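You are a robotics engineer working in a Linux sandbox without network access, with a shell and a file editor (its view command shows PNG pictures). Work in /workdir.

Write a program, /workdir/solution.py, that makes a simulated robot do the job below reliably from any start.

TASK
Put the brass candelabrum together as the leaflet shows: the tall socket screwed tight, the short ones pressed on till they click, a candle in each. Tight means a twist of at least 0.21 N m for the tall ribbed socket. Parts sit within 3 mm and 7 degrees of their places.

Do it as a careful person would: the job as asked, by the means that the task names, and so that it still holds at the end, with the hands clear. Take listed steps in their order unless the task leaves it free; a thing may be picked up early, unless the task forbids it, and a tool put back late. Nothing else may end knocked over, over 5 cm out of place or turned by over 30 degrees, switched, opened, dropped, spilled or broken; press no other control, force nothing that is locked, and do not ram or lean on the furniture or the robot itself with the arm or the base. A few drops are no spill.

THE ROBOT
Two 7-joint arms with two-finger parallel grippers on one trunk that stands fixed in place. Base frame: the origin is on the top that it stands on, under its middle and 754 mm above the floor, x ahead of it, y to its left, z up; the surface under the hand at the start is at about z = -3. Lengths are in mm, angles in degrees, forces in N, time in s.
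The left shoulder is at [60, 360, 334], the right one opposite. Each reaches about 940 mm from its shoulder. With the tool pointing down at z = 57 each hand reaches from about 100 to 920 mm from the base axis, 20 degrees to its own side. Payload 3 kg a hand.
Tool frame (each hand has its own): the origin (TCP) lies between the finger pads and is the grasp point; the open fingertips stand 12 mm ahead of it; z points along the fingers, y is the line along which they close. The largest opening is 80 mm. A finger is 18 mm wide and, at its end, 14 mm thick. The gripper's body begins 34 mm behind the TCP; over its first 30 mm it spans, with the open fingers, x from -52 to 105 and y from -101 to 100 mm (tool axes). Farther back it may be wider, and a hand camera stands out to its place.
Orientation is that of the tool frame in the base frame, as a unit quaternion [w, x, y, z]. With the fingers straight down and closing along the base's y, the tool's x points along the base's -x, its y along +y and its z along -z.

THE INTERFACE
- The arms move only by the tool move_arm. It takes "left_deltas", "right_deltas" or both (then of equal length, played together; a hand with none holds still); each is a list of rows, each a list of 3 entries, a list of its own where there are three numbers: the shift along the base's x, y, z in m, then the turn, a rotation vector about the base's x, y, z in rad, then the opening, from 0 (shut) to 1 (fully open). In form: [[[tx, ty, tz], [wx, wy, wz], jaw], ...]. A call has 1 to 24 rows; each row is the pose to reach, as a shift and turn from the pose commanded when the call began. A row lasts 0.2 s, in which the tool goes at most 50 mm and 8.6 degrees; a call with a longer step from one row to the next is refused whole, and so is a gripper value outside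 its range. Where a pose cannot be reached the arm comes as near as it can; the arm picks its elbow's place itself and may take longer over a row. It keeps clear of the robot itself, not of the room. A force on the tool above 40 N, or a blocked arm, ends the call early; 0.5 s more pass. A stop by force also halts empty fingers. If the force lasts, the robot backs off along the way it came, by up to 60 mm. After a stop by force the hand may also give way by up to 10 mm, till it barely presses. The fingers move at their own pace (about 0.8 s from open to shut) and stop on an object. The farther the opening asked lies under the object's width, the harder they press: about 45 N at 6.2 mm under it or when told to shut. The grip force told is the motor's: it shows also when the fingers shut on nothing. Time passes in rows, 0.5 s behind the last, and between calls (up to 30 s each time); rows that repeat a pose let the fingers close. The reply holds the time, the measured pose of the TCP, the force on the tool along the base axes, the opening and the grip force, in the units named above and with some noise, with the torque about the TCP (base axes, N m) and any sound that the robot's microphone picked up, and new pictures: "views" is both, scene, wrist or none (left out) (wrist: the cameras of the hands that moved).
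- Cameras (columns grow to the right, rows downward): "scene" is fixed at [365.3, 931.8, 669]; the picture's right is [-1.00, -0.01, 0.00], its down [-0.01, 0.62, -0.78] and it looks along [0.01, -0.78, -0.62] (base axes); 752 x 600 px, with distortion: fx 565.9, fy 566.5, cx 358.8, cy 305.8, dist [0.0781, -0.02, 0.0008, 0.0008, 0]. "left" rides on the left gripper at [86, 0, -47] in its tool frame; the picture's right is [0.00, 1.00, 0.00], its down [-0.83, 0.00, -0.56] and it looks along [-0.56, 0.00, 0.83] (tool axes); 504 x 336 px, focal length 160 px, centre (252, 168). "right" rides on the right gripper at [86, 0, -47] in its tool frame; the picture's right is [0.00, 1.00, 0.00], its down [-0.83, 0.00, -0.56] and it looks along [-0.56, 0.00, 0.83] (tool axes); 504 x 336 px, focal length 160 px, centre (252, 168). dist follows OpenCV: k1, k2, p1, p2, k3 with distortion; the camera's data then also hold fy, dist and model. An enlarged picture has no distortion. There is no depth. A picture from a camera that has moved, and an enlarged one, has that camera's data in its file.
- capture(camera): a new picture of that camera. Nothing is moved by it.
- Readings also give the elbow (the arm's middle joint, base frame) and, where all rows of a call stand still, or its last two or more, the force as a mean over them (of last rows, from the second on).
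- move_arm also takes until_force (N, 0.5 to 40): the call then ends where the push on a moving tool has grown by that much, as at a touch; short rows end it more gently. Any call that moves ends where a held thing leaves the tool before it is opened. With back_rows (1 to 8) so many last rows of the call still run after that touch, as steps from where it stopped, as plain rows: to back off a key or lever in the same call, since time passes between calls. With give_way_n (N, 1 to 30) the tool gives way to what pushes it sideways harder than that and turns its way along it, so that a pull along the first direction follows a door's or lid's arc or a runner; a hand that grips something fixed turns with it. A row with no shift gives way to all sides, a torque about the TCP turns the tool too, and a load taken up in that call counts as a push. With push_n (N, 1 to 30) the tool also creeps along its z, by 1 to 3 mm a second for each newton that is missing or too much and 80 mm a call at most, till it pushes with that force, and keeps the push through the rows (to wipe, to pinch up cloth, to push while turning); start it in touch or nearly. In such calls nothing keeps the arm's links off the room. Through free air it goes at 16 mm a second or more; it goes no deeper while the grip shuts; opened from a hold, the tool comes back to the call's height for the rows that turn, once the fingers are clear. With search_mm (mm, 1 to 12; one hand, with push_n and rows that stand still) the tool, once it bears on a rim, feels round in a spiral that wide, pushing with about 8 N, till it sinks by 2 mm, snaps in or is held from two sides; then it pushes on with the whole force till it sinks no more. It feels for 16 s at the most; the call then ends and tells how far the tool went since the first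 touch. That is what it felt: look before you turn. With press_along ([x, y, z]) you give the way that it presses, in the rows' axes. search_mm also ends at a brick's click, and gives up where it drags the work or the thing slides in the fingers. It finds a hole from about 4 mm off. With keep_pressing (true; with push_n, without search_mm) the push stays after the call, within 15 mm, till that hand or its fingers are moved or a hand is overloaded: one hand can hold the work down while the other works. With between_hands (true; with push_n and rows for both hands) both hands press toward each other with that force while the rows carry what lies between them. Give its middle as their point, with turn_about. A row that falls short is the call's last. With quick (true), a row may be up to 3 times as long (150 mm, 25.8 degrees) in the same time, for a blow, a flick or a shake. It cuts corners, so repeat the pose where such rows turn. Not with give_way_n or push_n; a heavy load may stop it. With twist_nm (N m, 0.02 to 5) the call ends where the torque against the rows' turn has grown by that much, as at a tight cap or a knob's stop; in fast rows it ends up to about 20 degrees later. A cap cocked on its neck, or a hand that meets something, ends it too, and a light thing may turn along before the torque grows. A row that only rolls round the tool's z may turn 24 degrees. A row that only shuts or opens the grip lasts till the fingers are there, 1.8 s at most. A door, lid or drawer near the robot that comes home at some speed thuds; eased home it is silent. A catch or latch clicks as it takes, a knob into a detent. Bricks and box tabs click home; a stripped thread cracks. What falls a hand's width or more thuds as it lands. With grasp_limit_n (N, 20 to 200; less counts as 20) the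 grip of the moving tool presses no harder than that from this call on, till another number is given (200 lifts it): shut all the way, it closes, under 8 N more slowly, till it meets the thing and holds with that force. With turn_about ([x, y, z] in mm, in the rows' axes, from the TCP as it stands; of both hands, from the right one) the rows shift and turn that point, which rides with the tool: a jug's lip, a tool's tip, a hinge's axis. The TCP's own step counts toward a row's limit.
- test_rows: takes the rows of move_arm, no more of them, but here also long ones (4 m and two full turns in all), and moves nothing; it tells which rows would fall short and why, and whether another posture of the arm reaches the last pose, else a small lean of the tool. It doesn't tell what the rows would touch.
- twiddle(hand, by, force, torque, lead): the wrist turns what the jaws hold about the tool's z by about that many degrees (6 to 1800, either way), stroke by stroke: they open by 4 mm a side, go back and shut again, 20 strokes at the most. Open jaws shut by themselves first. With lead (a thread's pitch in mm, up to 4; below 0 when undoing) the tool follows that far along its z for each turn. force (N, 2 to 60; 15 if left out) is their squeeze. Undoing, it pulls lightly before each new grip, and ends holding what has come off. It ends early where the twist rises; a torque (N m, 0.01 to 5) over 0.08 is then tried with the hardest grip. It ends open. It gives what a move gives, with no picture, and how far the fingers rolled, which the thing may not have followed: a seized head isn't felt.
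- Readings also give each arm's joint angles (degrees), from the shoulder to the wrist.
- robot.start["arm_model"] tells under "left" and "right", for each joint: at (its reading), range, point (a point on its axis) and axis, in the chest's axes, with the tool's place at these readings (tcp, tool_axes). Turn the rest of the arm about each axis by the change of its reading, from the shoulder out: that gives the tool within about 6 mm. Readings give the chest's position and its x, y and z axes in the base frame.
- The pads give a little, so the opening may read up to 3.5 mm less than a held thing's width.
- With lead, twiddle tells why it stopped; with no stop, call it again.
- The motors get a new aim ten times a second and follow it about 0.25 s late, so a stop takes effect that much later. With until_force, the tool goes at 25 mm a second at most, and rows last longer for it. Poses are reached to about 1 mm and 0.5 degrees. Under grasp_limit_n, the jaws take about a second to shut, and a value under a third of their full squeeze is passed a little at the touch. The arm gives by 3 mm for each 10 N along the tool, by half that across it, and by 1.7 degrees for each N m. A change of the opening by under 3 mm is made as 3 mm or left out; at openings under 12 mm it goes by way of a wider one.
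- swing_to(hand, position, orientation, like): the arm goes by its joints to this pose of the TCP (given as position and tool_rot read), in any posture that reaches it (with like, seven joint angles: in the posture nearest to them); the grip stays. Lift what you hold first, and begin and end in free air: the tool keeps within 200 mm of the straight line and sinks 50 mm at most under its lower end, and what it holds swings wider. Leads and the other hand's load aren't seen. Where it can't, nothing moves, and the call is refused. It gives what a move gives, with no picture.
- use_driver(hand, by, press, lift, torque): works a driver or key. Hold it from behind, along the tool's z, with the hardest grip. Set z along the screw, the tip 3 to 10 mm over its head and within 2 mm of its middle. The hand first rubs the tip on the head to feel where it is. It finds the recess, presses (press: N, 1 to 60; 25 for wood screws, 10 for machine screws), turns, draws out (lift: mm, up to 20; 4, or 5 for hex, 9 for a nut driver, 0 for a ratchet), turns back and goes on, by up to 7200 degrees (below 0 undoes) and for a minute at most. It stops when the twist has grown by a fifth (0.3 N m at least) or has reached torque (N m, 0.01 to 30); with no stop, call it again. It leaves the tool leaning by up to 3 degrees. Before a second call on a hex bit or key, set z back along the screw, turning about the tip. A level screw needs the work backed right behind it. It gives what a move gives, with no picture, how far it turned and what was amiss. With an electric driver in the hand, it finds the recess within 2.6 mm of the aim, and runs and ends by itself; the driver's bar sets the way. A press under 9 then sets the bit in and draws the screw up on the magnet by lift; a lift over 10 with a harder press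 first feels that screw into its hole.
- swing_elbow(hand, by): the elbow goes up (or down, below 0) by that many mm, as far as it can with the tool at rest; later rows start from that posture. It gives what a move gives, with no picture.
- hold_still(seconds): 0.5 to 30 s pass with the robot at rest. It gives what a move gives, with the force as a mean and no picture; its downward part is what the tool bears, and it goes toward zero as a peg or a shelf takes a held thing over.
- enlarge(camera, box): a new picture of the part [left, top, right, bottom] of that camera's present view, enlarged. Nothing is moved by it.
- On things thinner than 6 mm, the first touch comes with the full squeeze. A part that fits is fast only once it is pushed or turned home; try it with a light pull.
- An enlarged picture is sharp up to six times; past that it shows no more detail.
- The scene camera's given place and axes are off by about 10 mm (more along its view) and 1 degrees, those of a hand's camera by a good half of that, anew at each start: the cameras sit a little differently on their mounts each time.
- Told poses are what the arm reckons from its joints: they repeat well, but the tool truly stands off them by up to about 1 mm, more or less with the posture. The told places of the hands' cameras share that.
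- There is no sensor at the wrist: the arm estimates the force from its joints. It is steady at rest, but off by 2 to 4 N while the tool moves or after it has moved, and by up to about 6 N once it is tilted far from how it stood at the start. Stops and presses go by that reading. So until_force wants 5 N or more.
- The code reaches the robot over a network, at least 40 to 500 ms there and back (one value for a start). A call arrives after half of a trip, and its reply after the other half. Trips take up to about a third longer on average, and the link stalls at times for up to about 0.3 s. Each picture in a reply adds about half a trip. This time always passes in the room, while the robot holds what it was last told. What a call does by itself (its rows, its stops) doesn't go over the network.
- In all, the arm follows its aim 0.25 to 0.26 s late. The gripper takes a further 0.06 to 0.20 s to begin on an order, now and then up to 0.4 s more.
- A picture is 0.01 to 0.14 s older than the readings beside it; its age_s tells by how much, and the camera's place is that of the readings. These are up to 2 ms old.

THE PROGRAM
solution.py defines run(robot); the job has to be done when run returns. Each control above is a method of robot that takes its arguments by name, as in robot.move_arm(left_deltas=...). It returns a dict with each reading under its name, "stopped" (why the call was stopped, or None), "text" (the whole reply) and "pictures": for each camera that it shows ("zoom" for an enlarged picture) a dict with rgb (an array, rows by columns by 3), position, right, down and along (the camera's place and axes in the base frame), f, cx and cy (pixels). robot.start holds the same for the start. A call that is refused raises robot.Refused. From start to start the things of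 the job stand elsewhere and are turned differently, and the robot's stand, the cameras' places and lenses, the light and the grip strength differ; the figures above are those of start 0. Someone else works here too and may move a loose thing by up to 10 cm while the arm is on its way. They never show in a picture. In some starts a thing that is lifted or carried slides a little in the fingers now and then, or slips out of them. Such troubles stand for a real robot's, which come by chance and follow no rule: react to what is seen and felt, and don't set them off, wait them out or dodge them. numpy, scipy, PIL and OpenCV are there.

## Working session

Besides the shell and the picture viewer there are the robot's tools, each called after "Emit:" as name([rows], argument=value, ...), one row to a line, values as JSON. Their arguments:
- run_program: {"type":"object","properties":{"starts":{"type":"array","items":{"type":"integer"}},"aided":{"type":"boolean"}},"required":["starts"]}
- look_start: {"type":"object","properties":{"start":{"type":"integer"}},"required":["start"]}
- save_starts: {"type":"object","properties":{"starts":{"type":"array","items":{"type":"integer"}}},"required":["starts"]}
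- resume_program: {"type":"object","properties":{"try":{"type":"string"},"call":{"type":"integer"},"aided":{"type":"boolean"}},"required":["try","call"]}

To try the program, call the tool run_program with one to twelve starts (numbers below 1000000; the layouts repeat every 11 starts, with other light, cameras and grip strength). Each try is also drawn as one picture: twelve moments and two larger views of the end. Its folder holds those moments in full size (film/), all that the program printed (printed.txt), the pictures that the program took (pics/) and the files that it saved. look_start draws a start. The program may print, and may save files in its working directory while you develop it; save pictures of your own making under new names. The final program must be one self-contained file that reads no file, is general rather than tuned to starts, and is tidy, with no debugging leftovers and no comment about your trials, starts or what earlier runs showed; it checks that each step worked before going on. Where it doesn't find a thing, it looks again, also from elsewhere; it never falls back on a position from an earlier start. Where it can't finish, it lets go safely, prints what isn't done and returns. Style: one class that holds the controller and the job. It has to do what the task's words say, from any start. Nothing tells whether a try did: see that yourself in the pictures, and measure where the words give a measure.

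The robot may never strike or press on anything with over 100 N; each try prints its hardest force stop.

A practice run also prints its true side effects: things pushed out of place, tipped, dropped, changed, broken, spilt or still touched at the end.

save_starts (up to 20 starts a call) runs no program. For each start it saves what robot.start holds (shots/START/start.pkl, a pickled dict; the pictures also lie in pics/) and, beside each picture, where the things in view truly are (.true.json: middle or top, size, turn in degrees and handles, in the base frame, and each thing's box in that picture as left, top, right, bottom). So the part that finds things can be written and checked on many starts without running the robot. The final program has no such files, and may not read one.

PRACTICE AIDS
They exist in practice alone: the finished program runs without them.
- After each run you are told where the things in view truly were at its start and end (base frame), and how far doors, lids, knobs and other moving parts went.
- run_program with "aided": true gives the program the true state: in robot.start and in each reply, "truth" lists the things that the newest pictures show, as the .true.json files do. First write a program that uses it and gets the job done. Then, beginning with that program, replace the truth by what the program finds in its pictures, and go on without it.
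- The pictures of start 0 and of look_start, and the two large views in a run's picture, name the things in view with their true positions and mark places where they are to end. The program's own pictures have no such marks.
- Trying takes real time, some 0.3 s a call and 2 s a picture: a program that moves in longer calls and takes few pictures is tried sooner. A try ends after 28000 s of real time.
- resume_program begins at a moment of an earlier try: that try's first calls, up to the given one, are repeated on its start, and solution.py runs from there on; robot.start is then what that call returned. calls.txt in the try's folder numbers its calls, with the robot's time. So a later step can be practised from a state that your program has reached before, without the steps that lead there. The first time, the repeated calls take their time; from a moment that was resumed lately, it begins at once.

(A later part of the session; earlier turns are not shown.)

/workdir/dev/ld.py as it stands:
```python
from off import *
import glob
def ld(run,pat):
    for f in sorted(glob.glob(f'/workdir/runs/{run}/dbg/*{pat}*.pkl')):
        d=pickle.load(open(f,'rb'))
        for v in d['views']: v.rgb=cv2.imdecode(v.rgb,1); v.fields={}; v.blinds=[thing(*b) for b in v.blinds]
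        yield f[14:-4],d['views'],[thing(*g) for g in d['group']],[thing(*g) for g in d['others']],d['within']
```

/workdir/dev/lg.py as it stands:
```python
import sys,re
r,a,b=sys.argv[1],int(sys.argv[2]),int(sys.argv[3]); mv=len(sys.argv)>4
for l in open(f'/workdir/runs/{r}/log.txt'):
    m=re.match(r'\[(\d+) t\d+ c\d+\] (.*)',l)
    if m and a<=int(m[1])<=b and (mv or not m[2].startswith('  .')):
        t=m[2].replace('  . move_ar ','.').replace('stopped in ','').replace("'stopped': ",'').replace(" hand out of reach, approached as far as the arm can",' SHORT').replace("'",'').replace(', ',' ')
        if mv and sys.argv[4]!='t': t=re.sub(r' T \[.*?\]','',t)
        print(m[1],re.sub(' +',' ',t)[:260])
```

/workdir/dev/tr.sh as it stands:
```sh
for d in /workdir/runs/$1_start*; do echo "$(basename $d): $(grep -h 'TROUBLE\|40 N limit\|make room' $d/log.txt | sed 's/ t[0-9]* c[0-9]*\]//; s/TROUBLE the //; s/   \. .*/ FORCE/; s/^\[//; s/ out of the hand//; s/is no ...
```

Emit:
run_program(starts=[44,45,46,47,48,49,50,51,52,53,54])

```text
start 44: the program ran to its end; ended at 2038 s after 1358 calls; force stops 0; side effects: none; picture: runs/039_start44/film.png
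truly, at the start (base frame, mm): candelabrum foot middle [377.0, 104.0, 87.0], turned -19.0 degrees; tall column middle [331.0, 477.0, 44.0], turned -99.0 degrees; brass ball middle [259.0, 553.0, 14.0], turned -135.0 degrees; curved arm middle [449.0, 358.0, 24.0], turned -99.0 degrees; curved arm middle [388.0, 367.0, 24.0], turned -99.0 degrees; drip pan middle [232.0, 289.0, 14.0], turned 140.0 degrees; short candle middle [381.0, -103.0, 59.0], turned -100.0 degrees; drip pan middle [323.0, 403.0, 14.0], turned -89.0 degrees; short candle middle [372.0, -155.0, 59.0], turned -100.0 degrees; drip pan middle [250.0, 378.0, 14.0], turned -99.0 degrees; short candle middle [363.0, -206.0, 59.0], turned -100.0 degrees; drip pan middle [306.0, 250.0, 14.0], turned -82.0 degrees; short candle middle [354.0, -257.0, 59.0], turned -100.0 degrees; drip pan middle [147.0, -272.0, 14.0], turned -179.0 degrees; short candle middle [345.0, -308.0, 59.0], turned -100.0 degrees; tall ribbed socket middle [316.0, -152.0, 26.0], turned -151.0 degrees
truly, at the end (base frame, mm): candelabrum foot middle [377.0, 104.0, 87.0], turned -19.0 degrees; tall column middle [377.0, 103.0, 64.0], turned 166.0 degrees; brass ball middle [377.0, 104.0, 146.0], turned 101.0 degrees; curved arm middle [377.0, 104.0, 130.0], turned -109.0 degrees; curved arm middle [377.0, 104.0, 114.0], turned 161.0 degrees; drip pan middle [282.0, 137.0, 120.0], turned 61.0 degrees; short candle middle [283.0, 136.0, 184.0], turned -109.0 degrees; drip pan middle [472.0, 71.0, 120.0], turned -66.0 degrees; short candle middle [345.0, 10.0, 200.0], turned -94.0 degrees; drip pan middle [344.0, 10.0, 136.0], turned -136.0 degrees; short candle middle [472.0, 71.0, 184.0], turned -96.0 degrees; drip pan middle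 [377.0, 103.0, 166.0], turned -116.0 degrees; short candle middle [410.0, 198.0, 200.0], turned -67.0 degrees; drip pan middle [411.0, 197.0, 136.0], turned -16.0 degrees; short candle middle [377.0, 103.0, 246.0], turned 11.0 degrees; tall ribbed socket middle [377.0, 104.0, 192.0], turned -25.0 degrees

start 45: the simulator could not run this start; take another

start 46: the program ran to its end; ended at 2190 s after 1219 calls; force stops 0; side effects: none; picture: runs/039_start46/film.png
truly, at the start (base frame, mm): candelabrum foot middle [234.0, 92.0, 82.0], turned 156.0 degrees; tall column middle [320.0, 476.0, 39.0], turned -95.0 degrees; brass ball middle [226.0, 554.0, 12.0], turned 176.0 degrees; curved arm middle [446.0, 365.0, 19.0], turned -95.0 degrees; curved arm middle [384.0, 370.0, 19.0], turned -95.0 degrees; drip pan middle [213.0, 322.0, 9.0], turned -122.0 degrees; short candle middle [401.0, -99.0, 54.0], turned -95.0 degrees; drip pan middle [312.0, 326.0, 9.0], turned -95.0 degrees; short candle middle [397.0, -151.0, 54.0], turned -95.0 degrees; drip pan middle [240.0, 463.0, 9.0], turned 169.0 degrees; short candle middle [392.0, -203.0, 54.0], turned -95.0 degrees; drip pan middle [286.0, 237.0, 7.0], turned -147.0 degrees; short candle middle [388.0, -254.0, 54.0], turned -95.0 degrees; drip pan middle [201.0, -150.0, 9.0], turned 73.0 degrees; short candle middle [383.0, -306.0, 54.0], turned -95.0 degrees; tall ribbed socket middle [337.0, -113.0, 21.0], turned -173.0 degrees
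truly, at the end (base frame, mm): candelabrum foot middle [234.0, 92.0, 82.0], turned 156.0 degrees; tall column middle [235.0, 93.0, 59.0], turned -168.0 degrees; brass ball middle [234.0, 93.0, 141.0], turned -88.0 degrees; curved arm middle [234.0, 92.0, 125.0], turned 65.0 degrees; curved arm middle [234.0, 92.0, 109.0], turned -25.0 degrees; drip pan middle [192.0, 2.0, 131.0], turned 108.0 degrees; short candle middle [143.0, 134.0, 179.0], turned -55.0 degrees; drip pan middle [235.0, 92.0, 161.0], turned -135.0 degrees; short candle middle [191.0, 2.0, 195.0], turned -70.0 degrees; drip pan middle [325.0, 50.0, 115.0], turned 54.0 degrees; short candle middle [325.0, 51.0, 179.0], turned -98.0 degrees; drip pan middle [278.0, 183.0, 131.0], turned -63.0 degrees; short candle middle [277.0, 183.0, 195.0], turned -85.0 degrees; drip pan middle [144.0, 135.0, 115.0], turned -146.0 degrees; short candle middle [234.0, 92.0, 241.0], turned 6.0 degrees; tall ribbed socket middle [234.0, 92.0, 187.0], turned 4.0 degrees

start 47: the program ran to its end; ended at 1680 s after 1101 calls; force stops 0; side effects: none; picture: runs/039_start47/film.png
truly, at the start (base frame, mm): candelabrum foot middle [296.0, 114.0, 82.0], turned -159.0 degrees; tall column middle [262.0, 520.0, 40.0], turned 156.0 degrees; brass ball middle [151.0, 545.0, 10.0], turned -168.0 degrees; curved arm middle [419.0, 389.0, 19.0], turned -91.0 degrees; curved arm middle [357.0, 390.0, 19.0], turned -91.0 degrees; drip pan middle [290.0, 416.0, 9.0], turned -91.0 degrees; short candle middle [409.0, -76.0, 55.0], turned -91.0 degrees; drip pan middle [289.0, 341.0, 9.0], turned -91.0 degrees; short candle middle [409.0, -128.0, 55.0], turned -91.0 degrees; drip pan middle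 [208.0, 406.0, 9.0], turned -90.0 degrees; short candle middle [408.0, -180.0, 55.0], turned -91.0 degrees; drip pan middle [270.0, 259.0, 9.0], turned -5.0 degrees; short candle middle [407.0, -232.0, 55.0], turned -91.0 degrees; short candle middle [407.0, -284.0, 55.0], turned -91.0 degrees; tall ribbed socket middle [345.0, -65.0, 21.0], turned 104.0 degrees; short socket middle [285.0, -134.0, 20.0], turned 111.0 degrees
truly, at the end (base frame, mm): candelabrum foot middle [296.0, 114.0, 82.0], turned -159.0 degrees; tall column middle [296.0, 115.0, 60.0], turned 40.0 degrees; brass ball middle [297.0, 115.0, 141.0], turned 123.0 degrees; curved arm middle [297.0, 115.0, 109.0], turned 21.0 degrees; curved arm middle [297.0, 114.0, 125.0], turned -67.0 degrees; drip pan middle [335.0, 22.0, 131.0], turned 22.0 degrees; short candle middle [203.0, 78.0, 179.0], turned -68.0 degrees; drip pan middle [203.0, 78.0, 115.0], turned -24.0 degrees; short candle middle [390.0, 151.0, 179.0], turned -83.0 degrees; drip pan middle [258.0, 207.0, 131.0], turned -7.0 degrees; short candle middle [336.0, 23.0, 195.0], turned -112.0 degrees; drip pan middle [297.0, 115.0, 161.0], turned 15.0 degrees; short candle middle [258.0, 206.0, 195.0], turned -52.0 degrees; drip pan middle [390.0, 152.0, 115.0], turned 16.0 degrees; short candle middle [296.0, 115.0, 241.0], turned -69.0 degrees; tall ribbed socket middle [296.0, 114.0, 187.0], turned -55.0 degrees

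start 48: the program ran to its end; ended at 1935 s after 1499 calls; force stops 1, the hardest at 40 N; side effects: none; picture: runs/039_start48/film.png
truly, at the start (base frame, mm): candelabrum foot middle [239.0, 5.0, 82.0], turned -3.0 degrees; tall column middle [217.0, 455.0, 30.0], turned 132.0 degrees; brass ball middle [206.0, 398.0, 20.0], turned -90.0 degrees; curved arm middle [412.0, 300.0, 19.0], turned -90.0 degrees; curved arm middle [350.0, 299.0, 19.0], turned -90.0 degrees; drip pan middle [281.0, 324.0, 9.0], turned -90.0 degrees; short candle middle [434.0, -164.0, 55.0], turned -90.0 degrees; drip pan middle [280.0, 208.0, 9.0], turned 74.0 degrees; short candle middle [433.0, -216.0, 55.0], turned -90.0 degrees; drip pan middle [163.0, 331.0, 6.0], turned 140.0 degrees; short candle middle [433.0, -268.0, 55.0], turned -90.0 degrees; drip pan middle [209.0, 226.0, 9.0], turned 60.0 degrees; short candle middle [433.0, -320.0, 55.0], turned -90.0 degrees; drip pan middle [128.0, -272.0, -1.0], turned -15.0 degrees; short candle middle [433.0, -372.0, 55.0], turned -90.0 degrees; tall ribbed socket middle [372.0, -146.0, 21.0], turned 145.0 degrees
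truly, at the end (base frame, mm): candelabrum foot middle [239.0, 5.0, 82.0], turned -3.0 degrees; tall column middle [239.0, 6.0, 60.0], turned -127.0 degrees; brass ball middle [239.0, 6.0, 142.0], turned -17.0 degrees; curved arm middle [239.0, 6.0, 109.0], turned 177.0 degrees; curved arm middle [239.0, 5.0, 125.0], turned -93.0 degrees; drip pan middle [338.0, 0.0, 115.0], turned -48.0 degrees; short candle middle [434.0, -164.0, 55.0], turned -90.0 degrees; drip pan middle [238.0, 6.0, 161.0], turned 25.0 degrees; short candle middle [433.0, -216.0, 55.0], turned -90.0 degrees; drip pan middle [163.0, 331.0, 6.0], turned 140.0 degrees; short candle middle [433.0, -268.0, 55.0], turned -90.0 degrees; drip pan middle [139.0, 11.0, 115.0], turned 1.0 degrees; short candle middle [433.0, -320.0, 55.0], turned -90.0 degrees; drip pan middle [128.0, -272.0, -1.0], turned -15.0 degrees; short candle middle [433.0, -372.0, 55.0], turned -90.0 degrees; tall ribbed socket middle [239.0, 5.0, 188.0], turned -14.0 degrees
Not finished: no pan can be grasped. Not in place: 2 x pan, 4 x short socket, 5 x candle.

start 49: the program ran to its end; ended at 5844 s after 2899 calls; force stops 0; side effects: none; picture: runs/039_start49/film.png
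truly, at the start (base frame, mm): candelabrum foot middle [365.0, 78.0, 78.0], turned 157.0 degrees; tall column middle [241.0, 575.0, 25.0], turned 125.0 degrees; curved arm middle [477.0, 358.0, 15.0], turned -102.0 degrees; curved arm middle [398.0, 304.0, 15.0], turned 80.0 degrees; drip pan middle [428.0, 506.0, 5.0], turned -110.0 degrees; short candle middle [374.0, -86.0, 50.0], turned -102.0 degrees; drip pan middle [339.0, 337.0, 5.0], turned -102.0 degrees; short candle middle [363.0, -137.0, 50.0], turned -102.0 degrees; drip pan middle [269.0, 440.0, 5.0], turned 44.0 degrees; short candle middle [352.0, -188.0, 50.0], turned -102.0 degrees; drip pan middle [263.0, 359.0, 5.0], turned 39.0 degrees; short candle middle [342.0, -239.0, 50.0], turned -102.0 degrees; drip pan middle [95.0, -85.0, -5.0], turned 19.0 degrees; short candle middle [331.0, -289.0, 50.0], turned -102.0 degrees; tall ribbed socket middle [248.0, -84.0, 17.0], turned 166.0 degrees; short socket middle [273.0, -195.0, 15.0], turned -86.0 degrees
truly, at the end (base frame, mm): candelabrum foot middle [365.0, 78.0, 78.0], turned 157.0 degrees; tall column middle [366.0, 78.0, 55.0], turned 72.0 degrees; curved arm middle [554.0, 303.0, 7.0], turned -106.0 degrees; curved arm middle [365.0, 78.0, 105.0], turned -23.0 degrees; drip pan middle [428.0, 506.0, 5.0], turned -110.0 degrees; short candle middle [374.0, -86.0, 50.0], turned -102.0 degrees; drip pan middle [339.0, 337.0, 5.0], turned -102.0 degrees; short candle middle [363.0, -137.0, 50.0], turned -102.0 degrees; drip pan middle [269.0, 440.0, 5.0], turned 44.0 degrees; short candle middle [352.0, -188.0, 50.0], turned -102.0 degrees; drip pan middle [263.0, 359.0, 5.0], turned 39.0 degrees; short candle middle [342.0, -239.0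, 50.0], turned -102.0 degrees; drip pan middle [95.0, -85.0, -5.0], turned 19.0 degrees; short candle middle [331.0, -289.0, 50.0], turned -102.0 degrees; tall ribbed socket middle [248.0, -84.0, 17.0], turned 166.0 degrees; short socket middle [273.0, -195.0, 15.0], turned -86.0 degrees
Not finished: no arm is in sight. Not in place: 1 x arm, 1 x ball, 5 x pan, 1 x tall socket, 4 x short socket, 5 x candle.

start 50: the program ran to its end; ended at 2253 s after 1251 calls; force stops 0; side effects: none; picture: runs/039_start50/film.png
truly, at the start (base frame, mm): candelabrum foot middle [230.0, 119.0, 79.0], turned -118.0 degrees; brass ball middle [261.0, 482.0, 16.0], turned -38.0 degrees; curved arm middle [397.0, 392.0, 16.0], turned -89.0 degrees; curved arm middle [335.0, 391.0, 16.0], turned -89.0 degrees; drip pan middle [267.0, 415.0, 6.0], turned -89.0 degrees; short candle middle [397.0, -74.0, 51.0], turned -89.0 degrees; drip pan middle [267.0, 340.0, 6.0], turned -89.0 degrees; short candle middle [398.0, -126.0, 51.0], turned -89.0 degrees; short candle middle [399.0, -178.0, 51.0], turned -89.0 degrees; short candle middle [399.0, -230.0, 51.0], turned -89.0 degrees; drip pan middle [207.0, -91.0, 6.0], turned -89.0 degrees; short candle middle [400.0, -282.0, 51.0], turned -89.0 degrees; tall ribbed socket middle [268.0, -110.0, 18.0], turned 121.0 degrees; short socket middle [330.0, -142.0, 16.0], turned -125.0 degrees; short socket middle [343.0, -275.0, 16.0], turned 155.0 degrees; short socket middle [265.0, -163.0, 16.0], turned -82.0 degrees
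truly, at the end (base frame, mm): candelabrum foot middle [230.0, 119.0, 79.0], turned -118.0 degrees; tall column middle [229.0, 119.0, 56.0], turned -56.0 degrees; brass ball middle [229.0, 119.0, 138.0], turned -141.0 degrees; curved arm middle [230.0, 119.0, 122.0], turned -119.0 degrees; curved arm middle [230.0, 119.0, 106.0], turned -27.0 degrees; drip pan middle [181.0, 32.0, 128.0], turned -28.0 degrees; short candle middle [141.0, 164.0, 176.0], turned -28.0 degrees; drip pan middle [230.0, 119.0, 158.0], turned -72.0 degrees; short candle middle [319.0, 73.0, 176.0], turned -102.0 degrees; drip pan middle [278.0, 207.0, 128.0], turned -75.0 degrees; short candle middle [182.0, 32.0, 192.0], turned -148.0 degrees; drip pan middle [320.0, 74.0, 112.0], turned 0.0 degrees; short candle middle [278.0, 207.0, 192.0], turned -59.0 degrees; drip pan middle [141.0, 164.0, 112.0], turned -146.0 degrees; short candle middle [230.0, 119.0, 238.0], turned -57.0 degrees; tall ribbed socket middle [230.0, 119.0, 184.0], turned -33.0 degrees

start 51: the program ran to its end; ended at 2128 s after 1389 calls; force stops 0; side effects: none; picture: runs/039_start51/film.png
truly, at the start (base frame, mm): candelabrum foot middle [250.0, 138.0, 84.0], turned 114.0 degrees; tall column middle [206.0, 523.0, 42.0], turned -27.0 degrees; brass ball middle [124.0, 507.0, 14.0], turned 19.0 degrees; curved arm middle [380.0, 407.0, 22.0], turned -91.0 degrees; curved arm middle [314.0, 365.0, 22.0], turned -97.0 degrees; drip pan middle [250.0, 433.0, 11.0], turned -91.0 degrees; short candle middle [371.0, -59.0, 57.0], turned -91.0 degrees; drip pan middle [224.0, 364.0, 11.0], turned 86.0 degrees; short candle middle [370.0, -111.0, 57.0], turned -91.0 degrees;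 drip pan middle [158.0, 426.0, 11.0], turned -176.0 degrees; short candle middle [370.0, -163.0, 57.0], turned -91.0 degrees; drip pan middle [169.0, 296.0, 11.0], turned 149.0 degrees; short candle middle [369.0, -215.0, 57.0], turned -91.0 degrees; drip pan middle [129.0, -135.0, 9.0], turned -19.0 degrees; short candle middle [369.0, -267.0, 57.0], turned -91.0 degrees; tall ribbed socket middle [317.0, -82.0, 23.0], turned -106.0 degrees
truly, at the end (base frame, mm): candelabrum foot middle [250.0, 138.0, 84.0], turned 114.0 degrees; tall column middle [250.0, 138.0, 62.0], turned -123.0 degrees; brass ball middle [250.0, 138.0, 144.0], turned -36.0 degrees; curved arm middle [250.0, 138.0, 128.0], turned -65.0 degrees; curved arm middle [250.0, 138.0, 112.0], turned -155.0 degrees; drip pan middle [340.0, 180.0, 117.0], turned -140.0 degrees; short candle middle [158.0, 96.0, 182.0], turned -126.0 degrees; drip pan middle [158.0, 96.0, 117.0], turned -21.0 degrees; short candle middle [340.0, 179.0, 182.0], turned -80.0 degrees; drip pan middle [208.0, 228.0, 133.0], turned -151.0 degrees; short candle middle [208.0, 228.0, 198.0], turned -22.0 degrees; drip pan middle [291.0, 46.0, 133.0], turned -13.0 degrees; short candle middle [294.0, 46.0, 198.0], turned -21.0 degrees; drip pan middle [250.0, 138.0, 163.0], turned -39.0 degrees; short candle middle [250.0, 138.0, 244.0], turned -141.0 degrees; tall ribbed socket middle [250.0, 138.0, 190.0], turned -96.0 degrees

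start 52: the program ran to its end; ended at 2298 s after 1456 calls; force stops 0; side effects: none; picture: runs/039_start52/film.png
truly, at the start (base frame, mm): candelabrum foot middle [263.0, 109.0, 78.0], turned -109.0 degrees; tall column middle [262.0, 530.0, 35.0], turned 55.0 degrees; brass ball middle [202.0, 529.0, 15.0], turned -2.0 degrees; curved arm middle [422.0, 411.0, 15.0], turned -96.0 degrees; curved arm middle [360.0, 417.0, 15.0], turned -96.0 degrees; drip pan middle [295.0, 449.0, 5.0], turned -96.0 degrees; short candle middle [371.0, -52.0, 50.0], turned -96.0 degrees; drip pan middle [288.0, 374.0, 5.0], turned -96.0 degrees; short candle middle [366.0, -104.0, 50.0], turned -96.0 degrees; drip pan middle [189.0, 433.0, 5.0], turned -10.0 degrees; short candle middle [360.0, -156.0, 50.0], turned -96.0 degrees; drip pan middle [226.0, 291.0, 3.0], turned -50.0 degrees; short candle middle [355.0, -207.0, 50.0], turned -96.0 degrees; drip pan middle [73.0, -168.0, -5.0], turned 120.0 degrees; short candle middle [350.0, -259.0, 50.0], turned -96.0 degrees; tall ribbed socket middle [253.0, -68.0, 17.0], turned 89.0 degrees
truly, at the end (base frame, mm): candelabrum foot middle [263.0, 109.0, 78.0], turned -109.0 degrees; tall column middle [263.0, 110.0, 55.0], turned -19.0 degrees; brass ball middle [263.0, 110.0, 137.0], turned -112.0 degrees; curved arm middle [263.0, 109.0, 121.0], turned -110.0 degrees; curved arm middle [263.0, 109.0, 105.0], turned -19.0 degrees; drip pan middle [229.0, 15.0, 127.0], turned -170.0 degrees; short candle middle [168.0, 141.0, 175.0], turned -19.0 degrees; drip pan middle [263.0, 109.0, 157.0], turned -40.0 degrees; short candle middle [297.0, 204.0, 191.0], turned -110.0 degrees; drip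 pan middle [297.0, 203.0, 127.0], turned -24.0 degrees; short candle middle [230.0, 14.0, 191.0], turned -49.0 degrees; drip pan middle [169.0, 141.0, 111.0], turned 155.0 degrees; short candle middle [357.0, 77.0, 175.0], turned -108.0 degrees; drip pan middle [357.0, 76.0, 111.0], turned 41.0 degrees; short candle middle [263.0, 110.0, 237.0], turned -31.0 degrees; tall ribbed socket middle [263.0, 109.0, 183.0], turned -44.0 degrees

start 53: the program ran to its end; ended at 2070 s after 1241 calls; force stops 0; side effects: none; picture: runs/039_start53/film.png
truly, at the start (base frame, mm): candelabrum foot middle [379.0, 153.0, 87.0], turned 178.0 degrees; tall column middle [311.0, 516.0, 44.0], turned -103.0 degrees; brass ball middle [188.0, 529.0, 18.0], turned 119.0 degrees; curved arm middle [435.0, 418.0, 24.0], turned -95.0 degrees; curved arm middle [373.0, 424.0, 24.0], turned -95.0 degrees; drip pan middle [314.0, 444.0, 14.0], turned -160.0 degrees; short candle middle [386.0, -46.0, 59.0], turned -95.0 degrees; drip pan middle [315.0, 371.0, 14.0], turned 78.0 degrees; short candle middle [381.0, -97.0, 59.0], turned -95.0 degrees; drip pan middle [219.0, 443.0, 14.0], turned 26.0 degrees; short candle middle [377.0, -149.0, 59.0], turned -95.0 degrees; drip pan middle [236.0, 333.0, 14.0], turned 142.0 degrees; short candle middle [372.0, -201.0, 59.0], turned -95.0 degrees; drip pan middle [254.0, -139.0, 14.0], turned -123.0 degrees; short candle middle [367.0, -253.0, 59.0], turned -95.0 degrees; tall ribbed socket middle [266.0, -9.0, 26.0], turned -154.0 degrees
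truly, at the end (base frame, mm): candelabrum foot middle [379.0, 152.0, 87.0], turned 177.0 degrees; tall column middle [379.0, 152.0, 64.0], turned -167.0 degrees; brass ball middle [380.0, 152.0, 146.0], turned 45.0 degrees; curved arm middle [379.0, 153.0, 114.0], turned 177.0 degrees; curved arm middle [379.0, 153.0, 130.0], turned -93.0 degrees; drip pan middle [374.0, 52.0, 136.0], turned -133.0 degrees; short candle middle [279.0, 158.0, 184.0], turned -108.0 degrees; drip pan middle [379.0, 153.0, 166.0], turned 104.0 degrees; short candle middle [479.0, 147.0, 184.0], turned -33.0 degrees; drip pan middle [384.0, 252.0, 136.0], turned 38.0 degrees; short candle middle [385.0, 253.0, 200.0], turned -77.0 degrees; drip pan middle [479.0, 148.0, 120.0], turned 139.0 degrees; short candle middle [374.0, 53.0, 200.0], turned -109.0 degrees; drip pan middle [279.0, 158.0, 120.0], turned -51.0 degrees; short candle middle [379.0, 153.0, 246.0], turned -108.0 degrees; tall ribbed socket middle [379.0, 152.0, 192.0], turned 14.0 degrees

start 54: the program ran to its end; ended at 2589 s after 1811 calls; force stops 3, the hardest at 58 N; side effects: none; picture: runs/039_start54/film.png
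truly, at the start (base frame, mm): candelabrum foot middle [261.0, 118.0, 85.0], turned 51.0 degrees; tall column middle [250.0, 626.0, 14.0], turned -28.0 degrees; brass ball middle [265.0, 515.0, 22.0], turned -104.0 degrees; curved arm middle [440.0, 369.0, 22.0], turned -104.0 degrees; curved arm middle [380.0, 384.0, 22.0], turned -104.0 degrees; drip pan middle [320.0, 424.0, 12.0], turned -104.0 degrees; short candle middle [323.0, -82.0, 57.0], turned -104.0 degrees; drip pan middle [309.0, 337.0, 12.0], turned -171.0 degrees; short candle middle [310.0, -133.0, 57.0], turned -104.0 degrees; drip pan middle [243.0, 451.0, 12.0], turned 39.0 degrees; short candle middle [298.0, -183.0, 57.0], turned -104.0 degrees; drip pan middle [193.0, 362.0, 12.0], turned 15.0 degrees; short candle middle [285.0, -234.0, 57.0], turned -104.0 degrees; drip pan middle [97.0, -66.0, 12.0], turned -85.0 degrees; short candle middle [273.0, -284.0, 57.0], turned -104.0 degrees; tall ribbed socket middle [272.0, -86.0, 24.0], turned -85.0 degrees
truly, at the end (base frame, mm): candelabrum foot middle [261.0, 119.0, 85.0], turned 51.0 degrees; tall column middle [262.0, 119.0, 62.0], turned -59.0 degrees; brass ball middle [261.0, 118.0, 144.0], turned 132.0 degrees; curved arm middle [261.0, 119.0, 112.0], turned 142.0 degrees; curved arm middle [261.0, 118.0, 128.0], turned -132.0 degrees; drip pan middle [340.0, 57.0, 117.0], turned 113.0 degrees; short candle middle [182.0, 180.0, 182.0], turned -51.0 degrees; drip pan middle [261.0, 118.0, 163.0], turned -117.0 degrees; short candle middle [329.0, 192.0, 198.0], turned -27.0 degrees; drip pan middle [194.0, 44.0, 133.0], turned -139.0 degrees; short candle middle [194.0, 44.0, 198.0], turned -86.0 degrees; drip pan middle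 [329.0, 192.0, 133.0], turned 17.0 degrees; short candle middle [340.0, 57.0, 182.0], turned -82.0 degrees; drip pan middle [182.0, 181.0, 117.0], turned -3.0 degrees; short candle middle [261.0, 119.0, 244.0], turned 172.0 degrees; tall ribbed socket middle [261.0, 119.0, 190.0], turned 7.0 degrees
```

```bash
cd /workdir; sh dev/tr.sh 039
```

```text
039_start44: 312 tall socket gone;578 pan gone;678 short socket slipped;1008 TROUBLE there is no way to bring the short socket to its place; end [1358 t2038 c274] 
039_start46: 507 pan gone;668 short socket gone; end [1219 t2190 c234] 
039_start47:  end [1101 t1680 c183] 
039_start48: 401 pan slipped;482 pan slipped;641 TROUBLE no pan can be grasped;738 TROUBLE no pan can be grasped;840 TROUBLE no pan can be grasped;936 TROUBLE no pan can be grasped;1028 TROUBLE no pan can be grasped;1133 TROUBLE no pan can be grasped;1400 pan gone;1498 TROUBLE no pan can be grasped; end [1499 t1935 c552] 
039_start49: 231 arm slipped;736 TROUBLE no arm is in sight;1112 TROUBLE no arm is in sight;1532 TROUBLE no arm is in sight;1887 TROUBLE no arm is in sight;2224 TROUBLE no arm is in sight;2551 TROUBLE no arm is in sight;2896 TROUBLE no arm is in sight; end [2899 t5844 c2913]
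039_start50: 99 column gone;167 make room pan [175.24 291.75   5.33] inf;312 TROUBLE there is no way to bring the pan to its place; end [1251 t2253 c235] 
039_start51: 443 pan slipped;528 pan gone;1046 TROUBLE a short socket has moved from its place; end [1389 t2128 c267] 
039_start52: 127 make room pan [226.4  290.02   3.27] inf;638 short socket gone;784 short socket gone; end [1456 t2298 c259] 
039_start53:  end [1241 t2070 c205] 
039_start54: 161 TROUBLE stopped in row 20 (right hand): the force on the tool passed its limit at 58 N (the readings are from after the stop); the commanded pose is now the measured one;164 TROUBLE stopped in row 5 (right hand): the force on the tool passed its limit at 56 N (the readings are from after the stop); the commanded pose is now the measured one;321 column slipped;740 TROUBLE there is no way to bring the pan to its place;856 pan slipped;1169 short socket slipped;1242 short socket gone;1447 short socket gone; end [1811 t2589 c377] 
```

```bash
cd /workdir; grep -v "  \. \|identify" runs/039_start48/log.txt | sed 's/ t[0-9]* c[0-9]*//' | awk -F'[][]' '$2>=370 && $2<=745' | tr -s ' ' | cut -c1-170 | head -70
```

```text
[370] twists [-0.05 0.18 0.43 0.49 0.58 0.53 0.52] 0.06
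[372] check tall socket 0.80 [-0.11 -0.43 -0.15 0.18 0.09 -0. ]
[390] pegs [-0.71 0.29 -0.37 0. 0. 0.05]
[390] pegs [-0.95 -0.21 -0.61 -0. -0. 0.47]
[390] ===== pan
[390] plan pan right 8.5 [208.83 226.49 20.08] z [-0. -0. -1.] x [ 0.71 -0.71 -0. ] lean 0 to [139.54 12.33 110.92] [ 0. -0. 1.]
[395] refit [0.02 0.2 1.12 0.04 0.03 0. ]
[399] bring 2.2 [139.76 11.83 127.31] [ 0. 0. -1.] [ 0.66 -0.75 0. ]
[401] TROUBLE the pan slipped out of the hand
[401] ===== trouble
[411] check pan 0.26 [ 0.67 -0.04 -0.79 3.61 -0.92 0.01]
[420] check pan 0.24 [-0.23 -2.27 13.05 -1.44 -0.25 -0. ]
[430] check pan 0.22 [-0.07 -0.48 -1.31 1.77 -0.92 0. ]
[467] doubt [204.3 205.3 13.32] 0.81
[467] accepted
[467] ===== pan
[467] plan pan right 7.9 [207.51 204.39 20.97] z [-0. -0. -1.] x [-0.26 -0.97 0. ] lean 0 to [139.54 12.33 110.92] [ 0. -0. 1.]
[476] refit [ 1.82 0.63 0.45 0.02 -0.04 -0. ]
[480] bring 2.3 [139.66 12.58 128.5 ] [ 0.01 -0. -1. ] [-0.75 -0.66 -0. ]
[482] TROUBLE the pan slipped out of the hand
[482] ===== trouble
[509] foot 0.49 [-1.35 -0.19 0.19]
[518] check pan 0.24 [-2.32 0.95 0.81 -0.09 -2.39 0. ]
[527] check pan 0.17 [-0.36 -0.41 -0.49 -1.86 1.2 -0.01]
[537] check pan 0.25 [-0.26 -1.28 -0.35 2.4 0.98 0.03]
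[565] ===== pan
[565] plan pan right 6.4 [182.82 170.57 20.05] z [-0. 0. -1.] x [ 0. -1. -0.] lean 0 to [139.54 12.33 110.92] [ 0. -0. 1.]
[575] refit [ 0.41 0.95 -0.75 0.02 0.01 -0. ]
[579] bring 2.8 [138.72 12.17 125.81] [-0.01 0. -1. ] [-0.75 -0.66 0. ]
[591] grip [0.88 0.84 0.84] [ 0.64 -0.03 1.08 0.24 -0.34 0. ]
[591] aim 0.76 [ 0.06 -0.38 -1.02]
[591] aim 0.79 [-0.01 -0.41 -0.92]
[593] off [-0.02 0.06 17.72 -0.05 0.53 -0.11]
[594] end [ 0.18 -0.04 -0.18 0.11 0.1 -0.11]
[603] check pan 0.78 [-0.23 -0.56 -0.67 0.03 0.06 -0. ]
[603] ===== pan
[603] plan pan right 7.2 [282.67 323.28 20.98] z [-0.25 0.07 -0.97] x [-0.93 0.25 0.26] lean 15 to [339.18 0.41 110.92] [ 0. -0. 1.]
[608] refit [ 0.65 0.02 -1.34 0.01 -0.01 0. ]
[612] bring 1.4 [339.67 0.97 126.58] [-0.23 -0.12 -0.97] [-0.86 -0.43 0.26]
[624] grip [0.87 0.83 0.83] [-0.25 -0.22 -0.06 -0.08 -0.24 -0.02]
[624] aim 0.73 [-0.36 -0.04 0.15]
[624] aim 0.84 [-0.38 -0.09 0.08]
[626] off [-0.32 0.03 16.43 -0.24 0.25 -0.24]
[627] end [ 0.48 -0.27 -0.97 0. -0.28 -0.24]
[636] check pan 0.82 [-0.29 0.16 -0.97 0.22 -0.2 0. ]
[636] ===== pan
[636] plan pan left 8.3 [ 135.64 -258.17 19.03] z [-0.13 -0.48 -0.87] x [ 0.22 0.84 -0.5 ] lean -30 to [ 127.6 -271.16 -4.86] [0. 0. 1.]
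[639] plan pan right 9.7 [ 136.1 -253.54 18.86] z [-0. -0.74 -0.67] x [-0. -0.67 0.74] lean 48 to [ 127.6 -271.16 -4.86] [0. 0. 1.]
[640] plan pan right 11.8 [ 135.35 -253.64 18.86] z [ 0.19 -0.72 -0.67] x [ 0.17 -0.65 0.74] lean 48 to [ 127.6 -271.16 -4.86] [0. 0. 1.]
[641] TROUBLE no pan can be grasped
[641] ===== trouble
[733] doubt [161. 336. 3.32] 0.62
[733] accepted
[733] ===== pan
[733] plan pan left 5.3 [ 136.13 -258.51 19.11] z [-0.13 -0.48 -0.87] x [ 0.22 0.84 -0.5 ] lean -30 to [ 128.09 -271.5 -4.78] [-0. -0. 1.]
[734] plan pan right 13.2 [ 136.59 -253.88 18.94] z [-0. -0.74 -0.67] x [-0. -0.67 0.74] lean 48 to [ 128.09 -271.5 -4.78] [-0. -0. 1.]
[737] plan pan right 15.4 [ 135.84 -253.98 18.94] z [ 0.19 -0.72 -0.67] x [ 0.17 -0.65 0.74] lean 48 to [ 128.09 -271.5 -4.78] [-0. -0. 1.]
[738] TROUBLE no pan can be grasped
[738] ===== trouble
```

```bash
cd /workdir; cat src/i_search.py; cat dev/st.py
```

```text
    def screens(self, *but):
        """The things that can hide a part."""
        return [item for item in self.things(*but) if item.kind not in FLAT + ("clutter", "arm guard")]

    def showing(self, views, point, *but):
        """Those of the views in which nothing hides a point."""
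        return [view for view in views if project(view, point)[2]
                and not hidden(point[None], view.pose[:3, 3], self.screens(*but) + view.blinds)[0]]

    def ground(self, places):
        """The height of the table or tray under each place."""
        gaps = np.array([np.abs(carry(inverse(tray.pose), places))[..., :2].max(-1) for tray in self.trays])
        heights = np.array([tray.pose[2, 3] for tray in self.trays])
        return heights[gaps.argmin(0)] + SHAPES["tray"].height * (gaps.min(0) < SHAPES["tray"].radius)

    def missing(self, kinds=PARTS):
        known = [item.kind for item in self.loose + self.built + [arm.held for arm in self.arms if arm.held]]
        return [kind for kind in kinds if known.count(kind) < PARTS[kind].count]

    def forget(self, *items):
        """Drops loose parts from what is known; to be believed again they have to show more clearly."""
        self.loose = [item for item in self.loose if item not in items]
        self.searched += [middle(item) for item in items]

    def refit(self, item, views, *but):
        """Corrects the pose of a loose part by the views, and gives the share of its edges that they bear out."""
        others = self.screens(item, *but)
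        score = fit([item], views, others, (4, 2, 1), (3, 3, 1.5), (5, 5, 8))
        place = np.r_[middle(item)[:2], self.ground(middle(item))]
        for tilt in PARTS[item.kind].rests:
            flat = resting(item.kind, place, tilt, heading(item.pose[:3, 2]) + 90)
            if angle_between(flat[:3, 2], item.pose[:3, 2]) < 5 and abs(flat[2, 3] - item.pose[2, 3]) < 3:
                item.pose = flat @ turn(Z, heading(item.pose[:3, 0] @ flat[:3, :3]))
                return fit([item], views, others, (1.5, 1), (2, 2, 0.5), (0.1, 0.1, 3))
        return score

    def identify(self, place, views, kinds, propped=False):
        """The missing part of one of these kinds that best fits what the views show near a place, with its score.

        A propped part may lie at any tilt, on an edge or on another thing.
        """
        views = sorted(self.showing(views, place + 10 * Z), key=lambda view: apart(view.pose, frame(place)))[:4]
        if len(views) < 2:
            return Record(score=0.35)
        heights = set(np.round(self.ground(place + lattice((20, 20, 0), 20))))
        found = []
        for kind in self.missing(kinds):
            grain, reach = (2.5, 20) if propped or kind == "arm" else (1.8, 9 + 0.6 * SHAPES[kind].half.max())
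            offsets = lattice((reach, reach, 14 * propped), grain + 0.2) + 11 * propped * Z
            astride = kind in ("ball", "pan") and len(heights) > 1
            for tilt in (*PARTS[kind].rests, *(range(10, 180, 16) if propped else [24] * astride)):
                yaws = range(0, 180, 3) if kind == "arm" else range(0, 360, 15 if tilt % 180 else 360)
                guesses = [thing(kind, resting(kind, np.r_[place[:2], z], tilt, yaw)) for z in heights for yaw in yaws]
                found += best_matches(guesses, views[:3], (), offsets, grain)[:2]
        enough = max(0.3, max(item.score for item in found) - 0.2)
        for item in found:
            item.score = (item.score + 3 * self.refit(item, views)) / 4 if item.score > enough else item.score / 2
            item.score += 0.1 * (item.kind == "arm")  # its thin tubes show only faint edges
            item.score -= 0.1 * (item.kind == "pan" and abs(item.pose[2, 2]) < 0.5)  # edgewise, it fits any line
            item.score *= room(middle(item), self.screens() + self.trays) > item.form.half.min() - 4
        best = max(found, key=lambda item: item.score)
        log("identify", place, best.kind, "%.2f" % best.score, middle(best), best.pose[:3, 2], propped)  #D
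        return best

    def search(self, views, centre, reach):
        """Notes the missing parts that lie within reach of a place; doubtful spots are looked at from close by."""
        grid = centre + lattice(reach, 3).reshape(2 * (reach[0] // 3) + 1, -1, 3)
        grid[..., 2] = self.ground(grid) + 8
        spots = [Record(place=place, kinds=kinds, promise=tint)
                 for kinds in (["candle"], [kind for kind in PARTS if kind != "candle"]) if self.missing(kinds)
                 for tint, place in blobs(views, grid, self.screens(), "candle" in kinds)]

        def is_open(spot):
            return self.missing(spot.kinds) and room(spot.place, self.screens()) > 8

        for spot in filter(is_open, spots):
            distrust = 0.12 * sum(np.linalg.norm((spot.place - place)[:2]) < 20 for place in self.searched)
            item = self.identify(spot.place, views, spot.kinds)
            spot.promise += item.score - distrust
            if item.score > 0.6 + distrust:
                self.loose.append(item)
        doubts = sorted((spot for spot in spots if spot.promise > 0.45), key=lambda spot: -spot.promise)
        for spot in islice(filter(is_open, doubts), 5 + 3 * len(self.missing())):
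            self.searched.append(spot.place)
            sights = self.close_ups(spot.place, 200 if self.missing(["arm", "candle"]) else 110)
            near = next(sights, [])
            log("doubt", spot.place, "%.2f" % spot.promise)  #D
            item = self.identify(spot.place, near, spot.kinds)
            if item.score < 0.62:
                item = self.identify(spot.place, near, spot.kinds, propped=True)
            show("doubt", near, [item] * hasattr(item, "pose"), self.screens())  #D
            if item.score > 0.62 or item.score > 0.47 and self.refit(item, next(sights, [])) > 0.47:
                log("accepted")  #D
                self.loose.append(item)

    def viewpoints(self, place, floor=150):
        """Takes a hand to one view of a place after another, each from another side, and yields its arm there."""
        arm = min(self.arms, key=lambda arm: (not arm.held, abs(arm.model.point[0, 1] - place[1]) + 200 * arm.resting))
        tools = [pointing((0, 0, 0), yaw, tilt) for yaw in range(0, 360, 30) for tilt in (-15, 5, 30, 55)]
        aims = [CAMERA @ turn(X, angle) @ frame(far * Z) for angle in (0, 20) for far in (170, 220, 300, 400)]
        tools = np.array([shifted(tool, place - (tool @ aim)[:3, 3]) for tool in tools for aim in aims])
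        sights = (tools @ CAMERA)[:, :3, 3] - place
        ring = place + lattice((30, 30, 0), 30) + 10 * Z
        cost = self.ease(arm, tools, self.bulk(arm) + (0, 0, 0, 20)) + np.linalg.norm(sights, axis=1) / 100
        cost += [8 * hidden(ring, place + sight, self.screens()).mean() + 2 * unit(sight)[2] for sight in sights]
        cost[tools[:, 2, 3] < floor] = np.inf
        while np.isfinite(cost.min()):
            best = cost.argmin()
            if self.travel(arm, tools[best]):
                self.tried.append(arm.pose)
                yield arm
                cost += np.maximum(45 - angle_between(sights, sights[best]), 0) / 6
            cost[best] = np.inf

    def look_around(self, place, floor=150):
        """Panoramas of a place from three sides."""
        return [self.panorama(arm) for arm in islice(self.viewpoints(place, floor), 3)]

    def close_ups(self, place, span):
        """Yields pairs of enlarged views of a place, from up to three sides."""
        for arm in islice(self.viewpoints(place), 3):
            yield self.glances(arm, place, span)

    def review(self, centre, reach=(170, 170, 0), views=None):
        """Forgets the loose parts near a place that are no longer there, and searches there for what is missing."""
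        views = views or self.look_around(np.r_[centre[:2], self.ground(centre)])
        for item in list(self.loose):
            point = middle(item)
            good = self.showing(views, point, item)
            if len(good) > 1 and (np.abs(point - centre) < reach)[:2].all() and self.refit(item, good) < 0.42:
                log("gone", item.kind, point)  #D
                self.loose.remove(item)
        self.search(views, centre, reach)
        show("review", views[:2], self.loose, self.screens())  #D

from ld import *
import re
class Dry:
    class Refused(Exception): pass
    def test_rows(s,**k): return {'text':''}
def state(run,n):
    d=pickle.load(open(f'/workdir/runs/{run}/state/{n:04d}.pkl','rb'))
    a=Assembler.__new__(Assembler); vars(a).update(d); a.robot=Dry()
    for i in a.things(): i.form=SHAPES[i.kind]
    return a
def moves(run):
    out={}
    for l in open(f'/workdir/runs/{run}/log.txt'):
        m=re.match(r'\[(\d+) .*?\]   \. \S+ (\w) \d+ (\{.*?\} )? ?(\[[^\]]*\]) F .* o (\S+) \S+ \[([^\]]*)\]',l)
        if m: out[int(m[1])]=(m[2],np.array(eval(m[4])),float(m[5]),np.array(m[6].split(),float))
    return out
def posed(a,mv):
    arm=a.arms[mv[0]=='r']; p=kinematics(arm.model,mv[3][None])[2][0]; p[:3,3]=mv[1]; return arm,p
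def put(a,mv):
    arm,p=posed(a,mv); arm.pose=p; arm.joints=mv[3]; arm.opening=arm.jaw=mv[2]; return arm
```

```bash
cd /workdir; python3 dev/lg.py 039_start48 636 641 m | cut -c1-250; echo; python3 dev/lg.py 039_start48 1125 1402 m | grep -v "identify\|doubt\|^[0-9]* \.[lr] [0-9]* \[[^{]*$" | cut -c1-230 | tail -32; echo; grep "plan pan" runs/027_start26/log.txt | tr -s ' ' | cut -c1-170
```

```text
636 .r 4 [343.5 2.1 145.1] F [-0.4 -0.6 -0.6] o 50.8 0.1 [ 35 10 15 135 4 50 21] 
636 check pan 0.82 [-0.29 0.16 -0.97 0.22 -0.2 0. ]
636 ===== pan
636 plan pan left 8.3 [ 135.64 -258.17 19.03] z [-0.13 -0.48 -0.87] x [ 0.22 0.84 -0.5 ] lean -30 to [ 127.6 -271.16 -4.86] [0. 0. 1.]
638 .r 24 [429.3 -659.9 420.3] F [0.1 -0.2 -0.8] o 50.8 0.1 [ -8 -18 -28 122 -8 73 8] 
639  . test {left hand would fall short: "row 19 (row 19: the arm would meet the robots body; short by 8.0 mm and 0.0 degrees; no clear posture reaches the last pose from here; it does with the tool turned by 
639 plan pan right 9.7 [ 136.1 -253.54 18.86] z [-0. -0.74 -0.67] x [-0. -0.67 0.74] lean 48 to [ 127.6 -271.16 -4.86] [0. 0. 1.]
640  . test {right hand would fall short: "row 21 (row 21: the arm would meet the robots body; short by 7.0 mm and 0.0 degrees; no clear posture reaches the last pose from here; it does with the tool turned by
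640 plan pan right 11.8 [ 135.35 -253.64 18.86] z [ 0.19 -0.72 -0.67] x [ 0.17 -0.65 0.74] lean 48 to [ 127.6 -271.16 -4.86] [0. 0. 1.]
641  . test {right hand would fall short: "row 22 (row 22: the arm would meet the robots body; short by 5.0 mm and 0.0 degrees; no clear posture reaches the last pose from here; it does with the tool turned by
641 TROUBLE no pan can be grasped
641 ===== trouble

1128 accepted
1128 ===== pan
1128 plan pan left 6.4 [ 135.25 -259.04 17.26] z [-0.13 -0.48 -0.87] x [ 0.22 0.84 -0.5 ] lean -30 to [ 127.21 -272.03 -6.63] [-0. 0. 1.]
1129  . test {left hand would fall short: "row 20 (row 20: the arm would meet the robots body; short by 12.0 mm and 0.0 degrees; no clear posture reaches the last pose from here; it does with the tool turned by
1129 plan pan right 14.7 [ 135.71 -254.41 17.08] z [-0. -0.74 -0.67] x [-0. -0.67 0.74] lean 48 to [ 127.21 -272.03 -6.63] [-0. 0. 1.]
1132  . test {right hand would fall short: "row 21 (row 21: the arm would meet the robots body; short by 11.0 mm and 0.0 degrees; no clear posture reaches the last pose from here; it does with the tool turned b
1132 plan pan right 16.4 [ 134.96 -254.51 17.08] z [ 0.19 -0.72 -0.67] x [ 0.17 -0.65 0.74] lean 48 to [ 127.21 -272.03 -6.63] [-0. 0. 1.]
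1133  . test {right hand would fall short: "row 21 22 (row 21: the arm would meet the robots body; short by 4.0 mm and 0.0 degrees; no clear posture reaches the last pose from here)"}
1133 TROUBLE no pan can be grasped
1133 ===== trouble
1184  . swing_e l 0 {by: 200} [330.3 120.8 349.9] F [0.3 2.1 -1.5] o 0.0 30.7 [ 19 -33 13 147 26 73 64] {left SHORT: row 1}
1196  . swing_e r 0 {by: 200} [419.5 -300.8 349.8] F [-0.1 -0.9 -0.1] o 79.9 0.1 [ 23 -35 -12 149 -8 65 -154] {right SHORT: row 1}
1213  . swing_e r 0 {by: 200} [329.9 -120.0 350.3] F [-0.4 -0.5 -2.0] o 79.9 0.0 [ 16 -34 16 147 27 73 63] {right SHORT: row 1}
1222 ===== pan
1239  . swing_e r 0 {by: 200} [109.9 -218.1 272.0] F [0.0 0.7 -0.9] o 79.9 0.2 [ 59 -31 23 160 -2 103 -16] {right SHORT: row 1}
1248  . swing_e r 0 {by: 200} [189.4 -507.7 296.1] F [0.8 -1.2 -0.6] o 79.9 0.1 [-43 -44 -9 161 0 92 12] {right SHORT: row 1}
1276  . swing_e r 0 {by: 200} [289.9 194.3 233.5] F [0.3 -0.6 -1.6] o 79.9 0.0 [ 45 23 22 102 0 68 -143] {right SHORT: row 1}
1305  . swing_e l 0 {by: 200} [129.6 560.1 310.9] F [0.7 0.5 -1.1] o 0.0 30.9 [-42 -46 -14 159 -20 95 -16] {left SHORT: row 1}
1314  . swing_e l 0 {by: 200} [22.2 601.0 320.8] F [0.2 2.5 -0.2] o 0.0 31.3 [ -99 -51 -7 162 6 80 -135] {left SHORT: row 1}
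1350 accepted
1395 accepted
1395 plan pan right 21.9 [ 466.48 -314.98 34.3 ] z [-0.28 0. -0.96] x [-0.96 0. 0.28] lean 75 to [409.76 191.12 27.01] [0.71 0.71 0. ]
1396  . swing_e r 0 {by: 200} [296.3 -186.5 240.3] F [0.7 1.4 -1.8] o 79.9 0.0 [ 12 -32 24 160 14 66 -187] {right SHORT: row 1}
1400 TROUBLE the pan is not where it was
1400 ===== trouble

[219 t382 c65] plan pan right 6.5 [280.92 307.34 23.66] z [-0.26 -0. -0.97] x [-0.97 0. 0.26] lean 15 to [238.81 105.08 159.6 ] [0. 0. 1.]
[413 t842 c95] plan pan right 9.9 [281.97 422.42 24.21] z [-0.3 0.3 -0.91] x [ 0.64 -0.64 -0.42] lean 25 to [138.97 110.87 113.6 ] [0. 0. 1.]
[456 t910 c99] plan pan left 11.3 [ 129.09 -172.92 13.84] z [-0.42 -0. -0.91] x [-0.91 0. 0.42] lean 25 to [138.97 110.87 113.6 ] [0. 0. 1.]
[490 t963 c100] plan pan right 10.5 [210.42 325.71 24.07] z [-0.55 -0.15 -0.82] x [-0.79 -0.21 0.57] lean 35 to [338.64 99.3 113.6 ] [0. 0. 1.]
[527 t1028 c102] plan pan right 10.9 [272.26 431.63 23.39] z [-0.3 0.3 -0.91] x [-0.64 0.64 0.42] lean 25 to [232.33 5.29 129.6 ] [-0. -0. 1.]
[560 t1079 c128] plan pan left 29.2 [163.59 430.46 20.4 ] z [-0.78 -0.09 -0.62] x [-0.62 -0.04 0.78] lean 75 to [ 312.09 -278.12 30.19] [0. 1. 0.]
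[598 t1155 c154] plan pan left 34.3 [164.13 430.8 20.34] z [-0.78 -0.09 -0.62] x [-0.62 -0.04 0.78] lean 75 to [ 312.09 -278.12 30.19] [0. 1. 0.]
[633 t1224 c180] plan pan left 38.4 [163.95 431.09 21.09] z [-0.78 -0.09 -0.62] x [-0.62 -0.03 0.78] lean 75 to [ 312.09 -278.12 30.19] [0. 1. 0.]
[667 t1294 c204] plan pan left 34.1 [164.08 433.43 18.83] z [-0.57 -0.48 -0.67] x [-0.65 -0.23 0.72] lean 60 to [ 312.09 -278.12 30.19] [0. 1. 0.]
[687 t1361 c205] plan pan right 10.1 [ 312.09 -264.17 31.91] z [-0. -0.82 -0.57] x [ 0. -0.57 0.82] lean 35 to [245.28 204.87 129.6 ] [-0. -0. 1.]
[719 t1399 c207] plan pan left 9.8 [ 309.46 -315.13 19.3 ] z [ 0. -0.09 -1. ] x [ 0. 1. -0.09] lean 25 to [245.28 204.87 129.6 ] [-0. -0. 1.]
```

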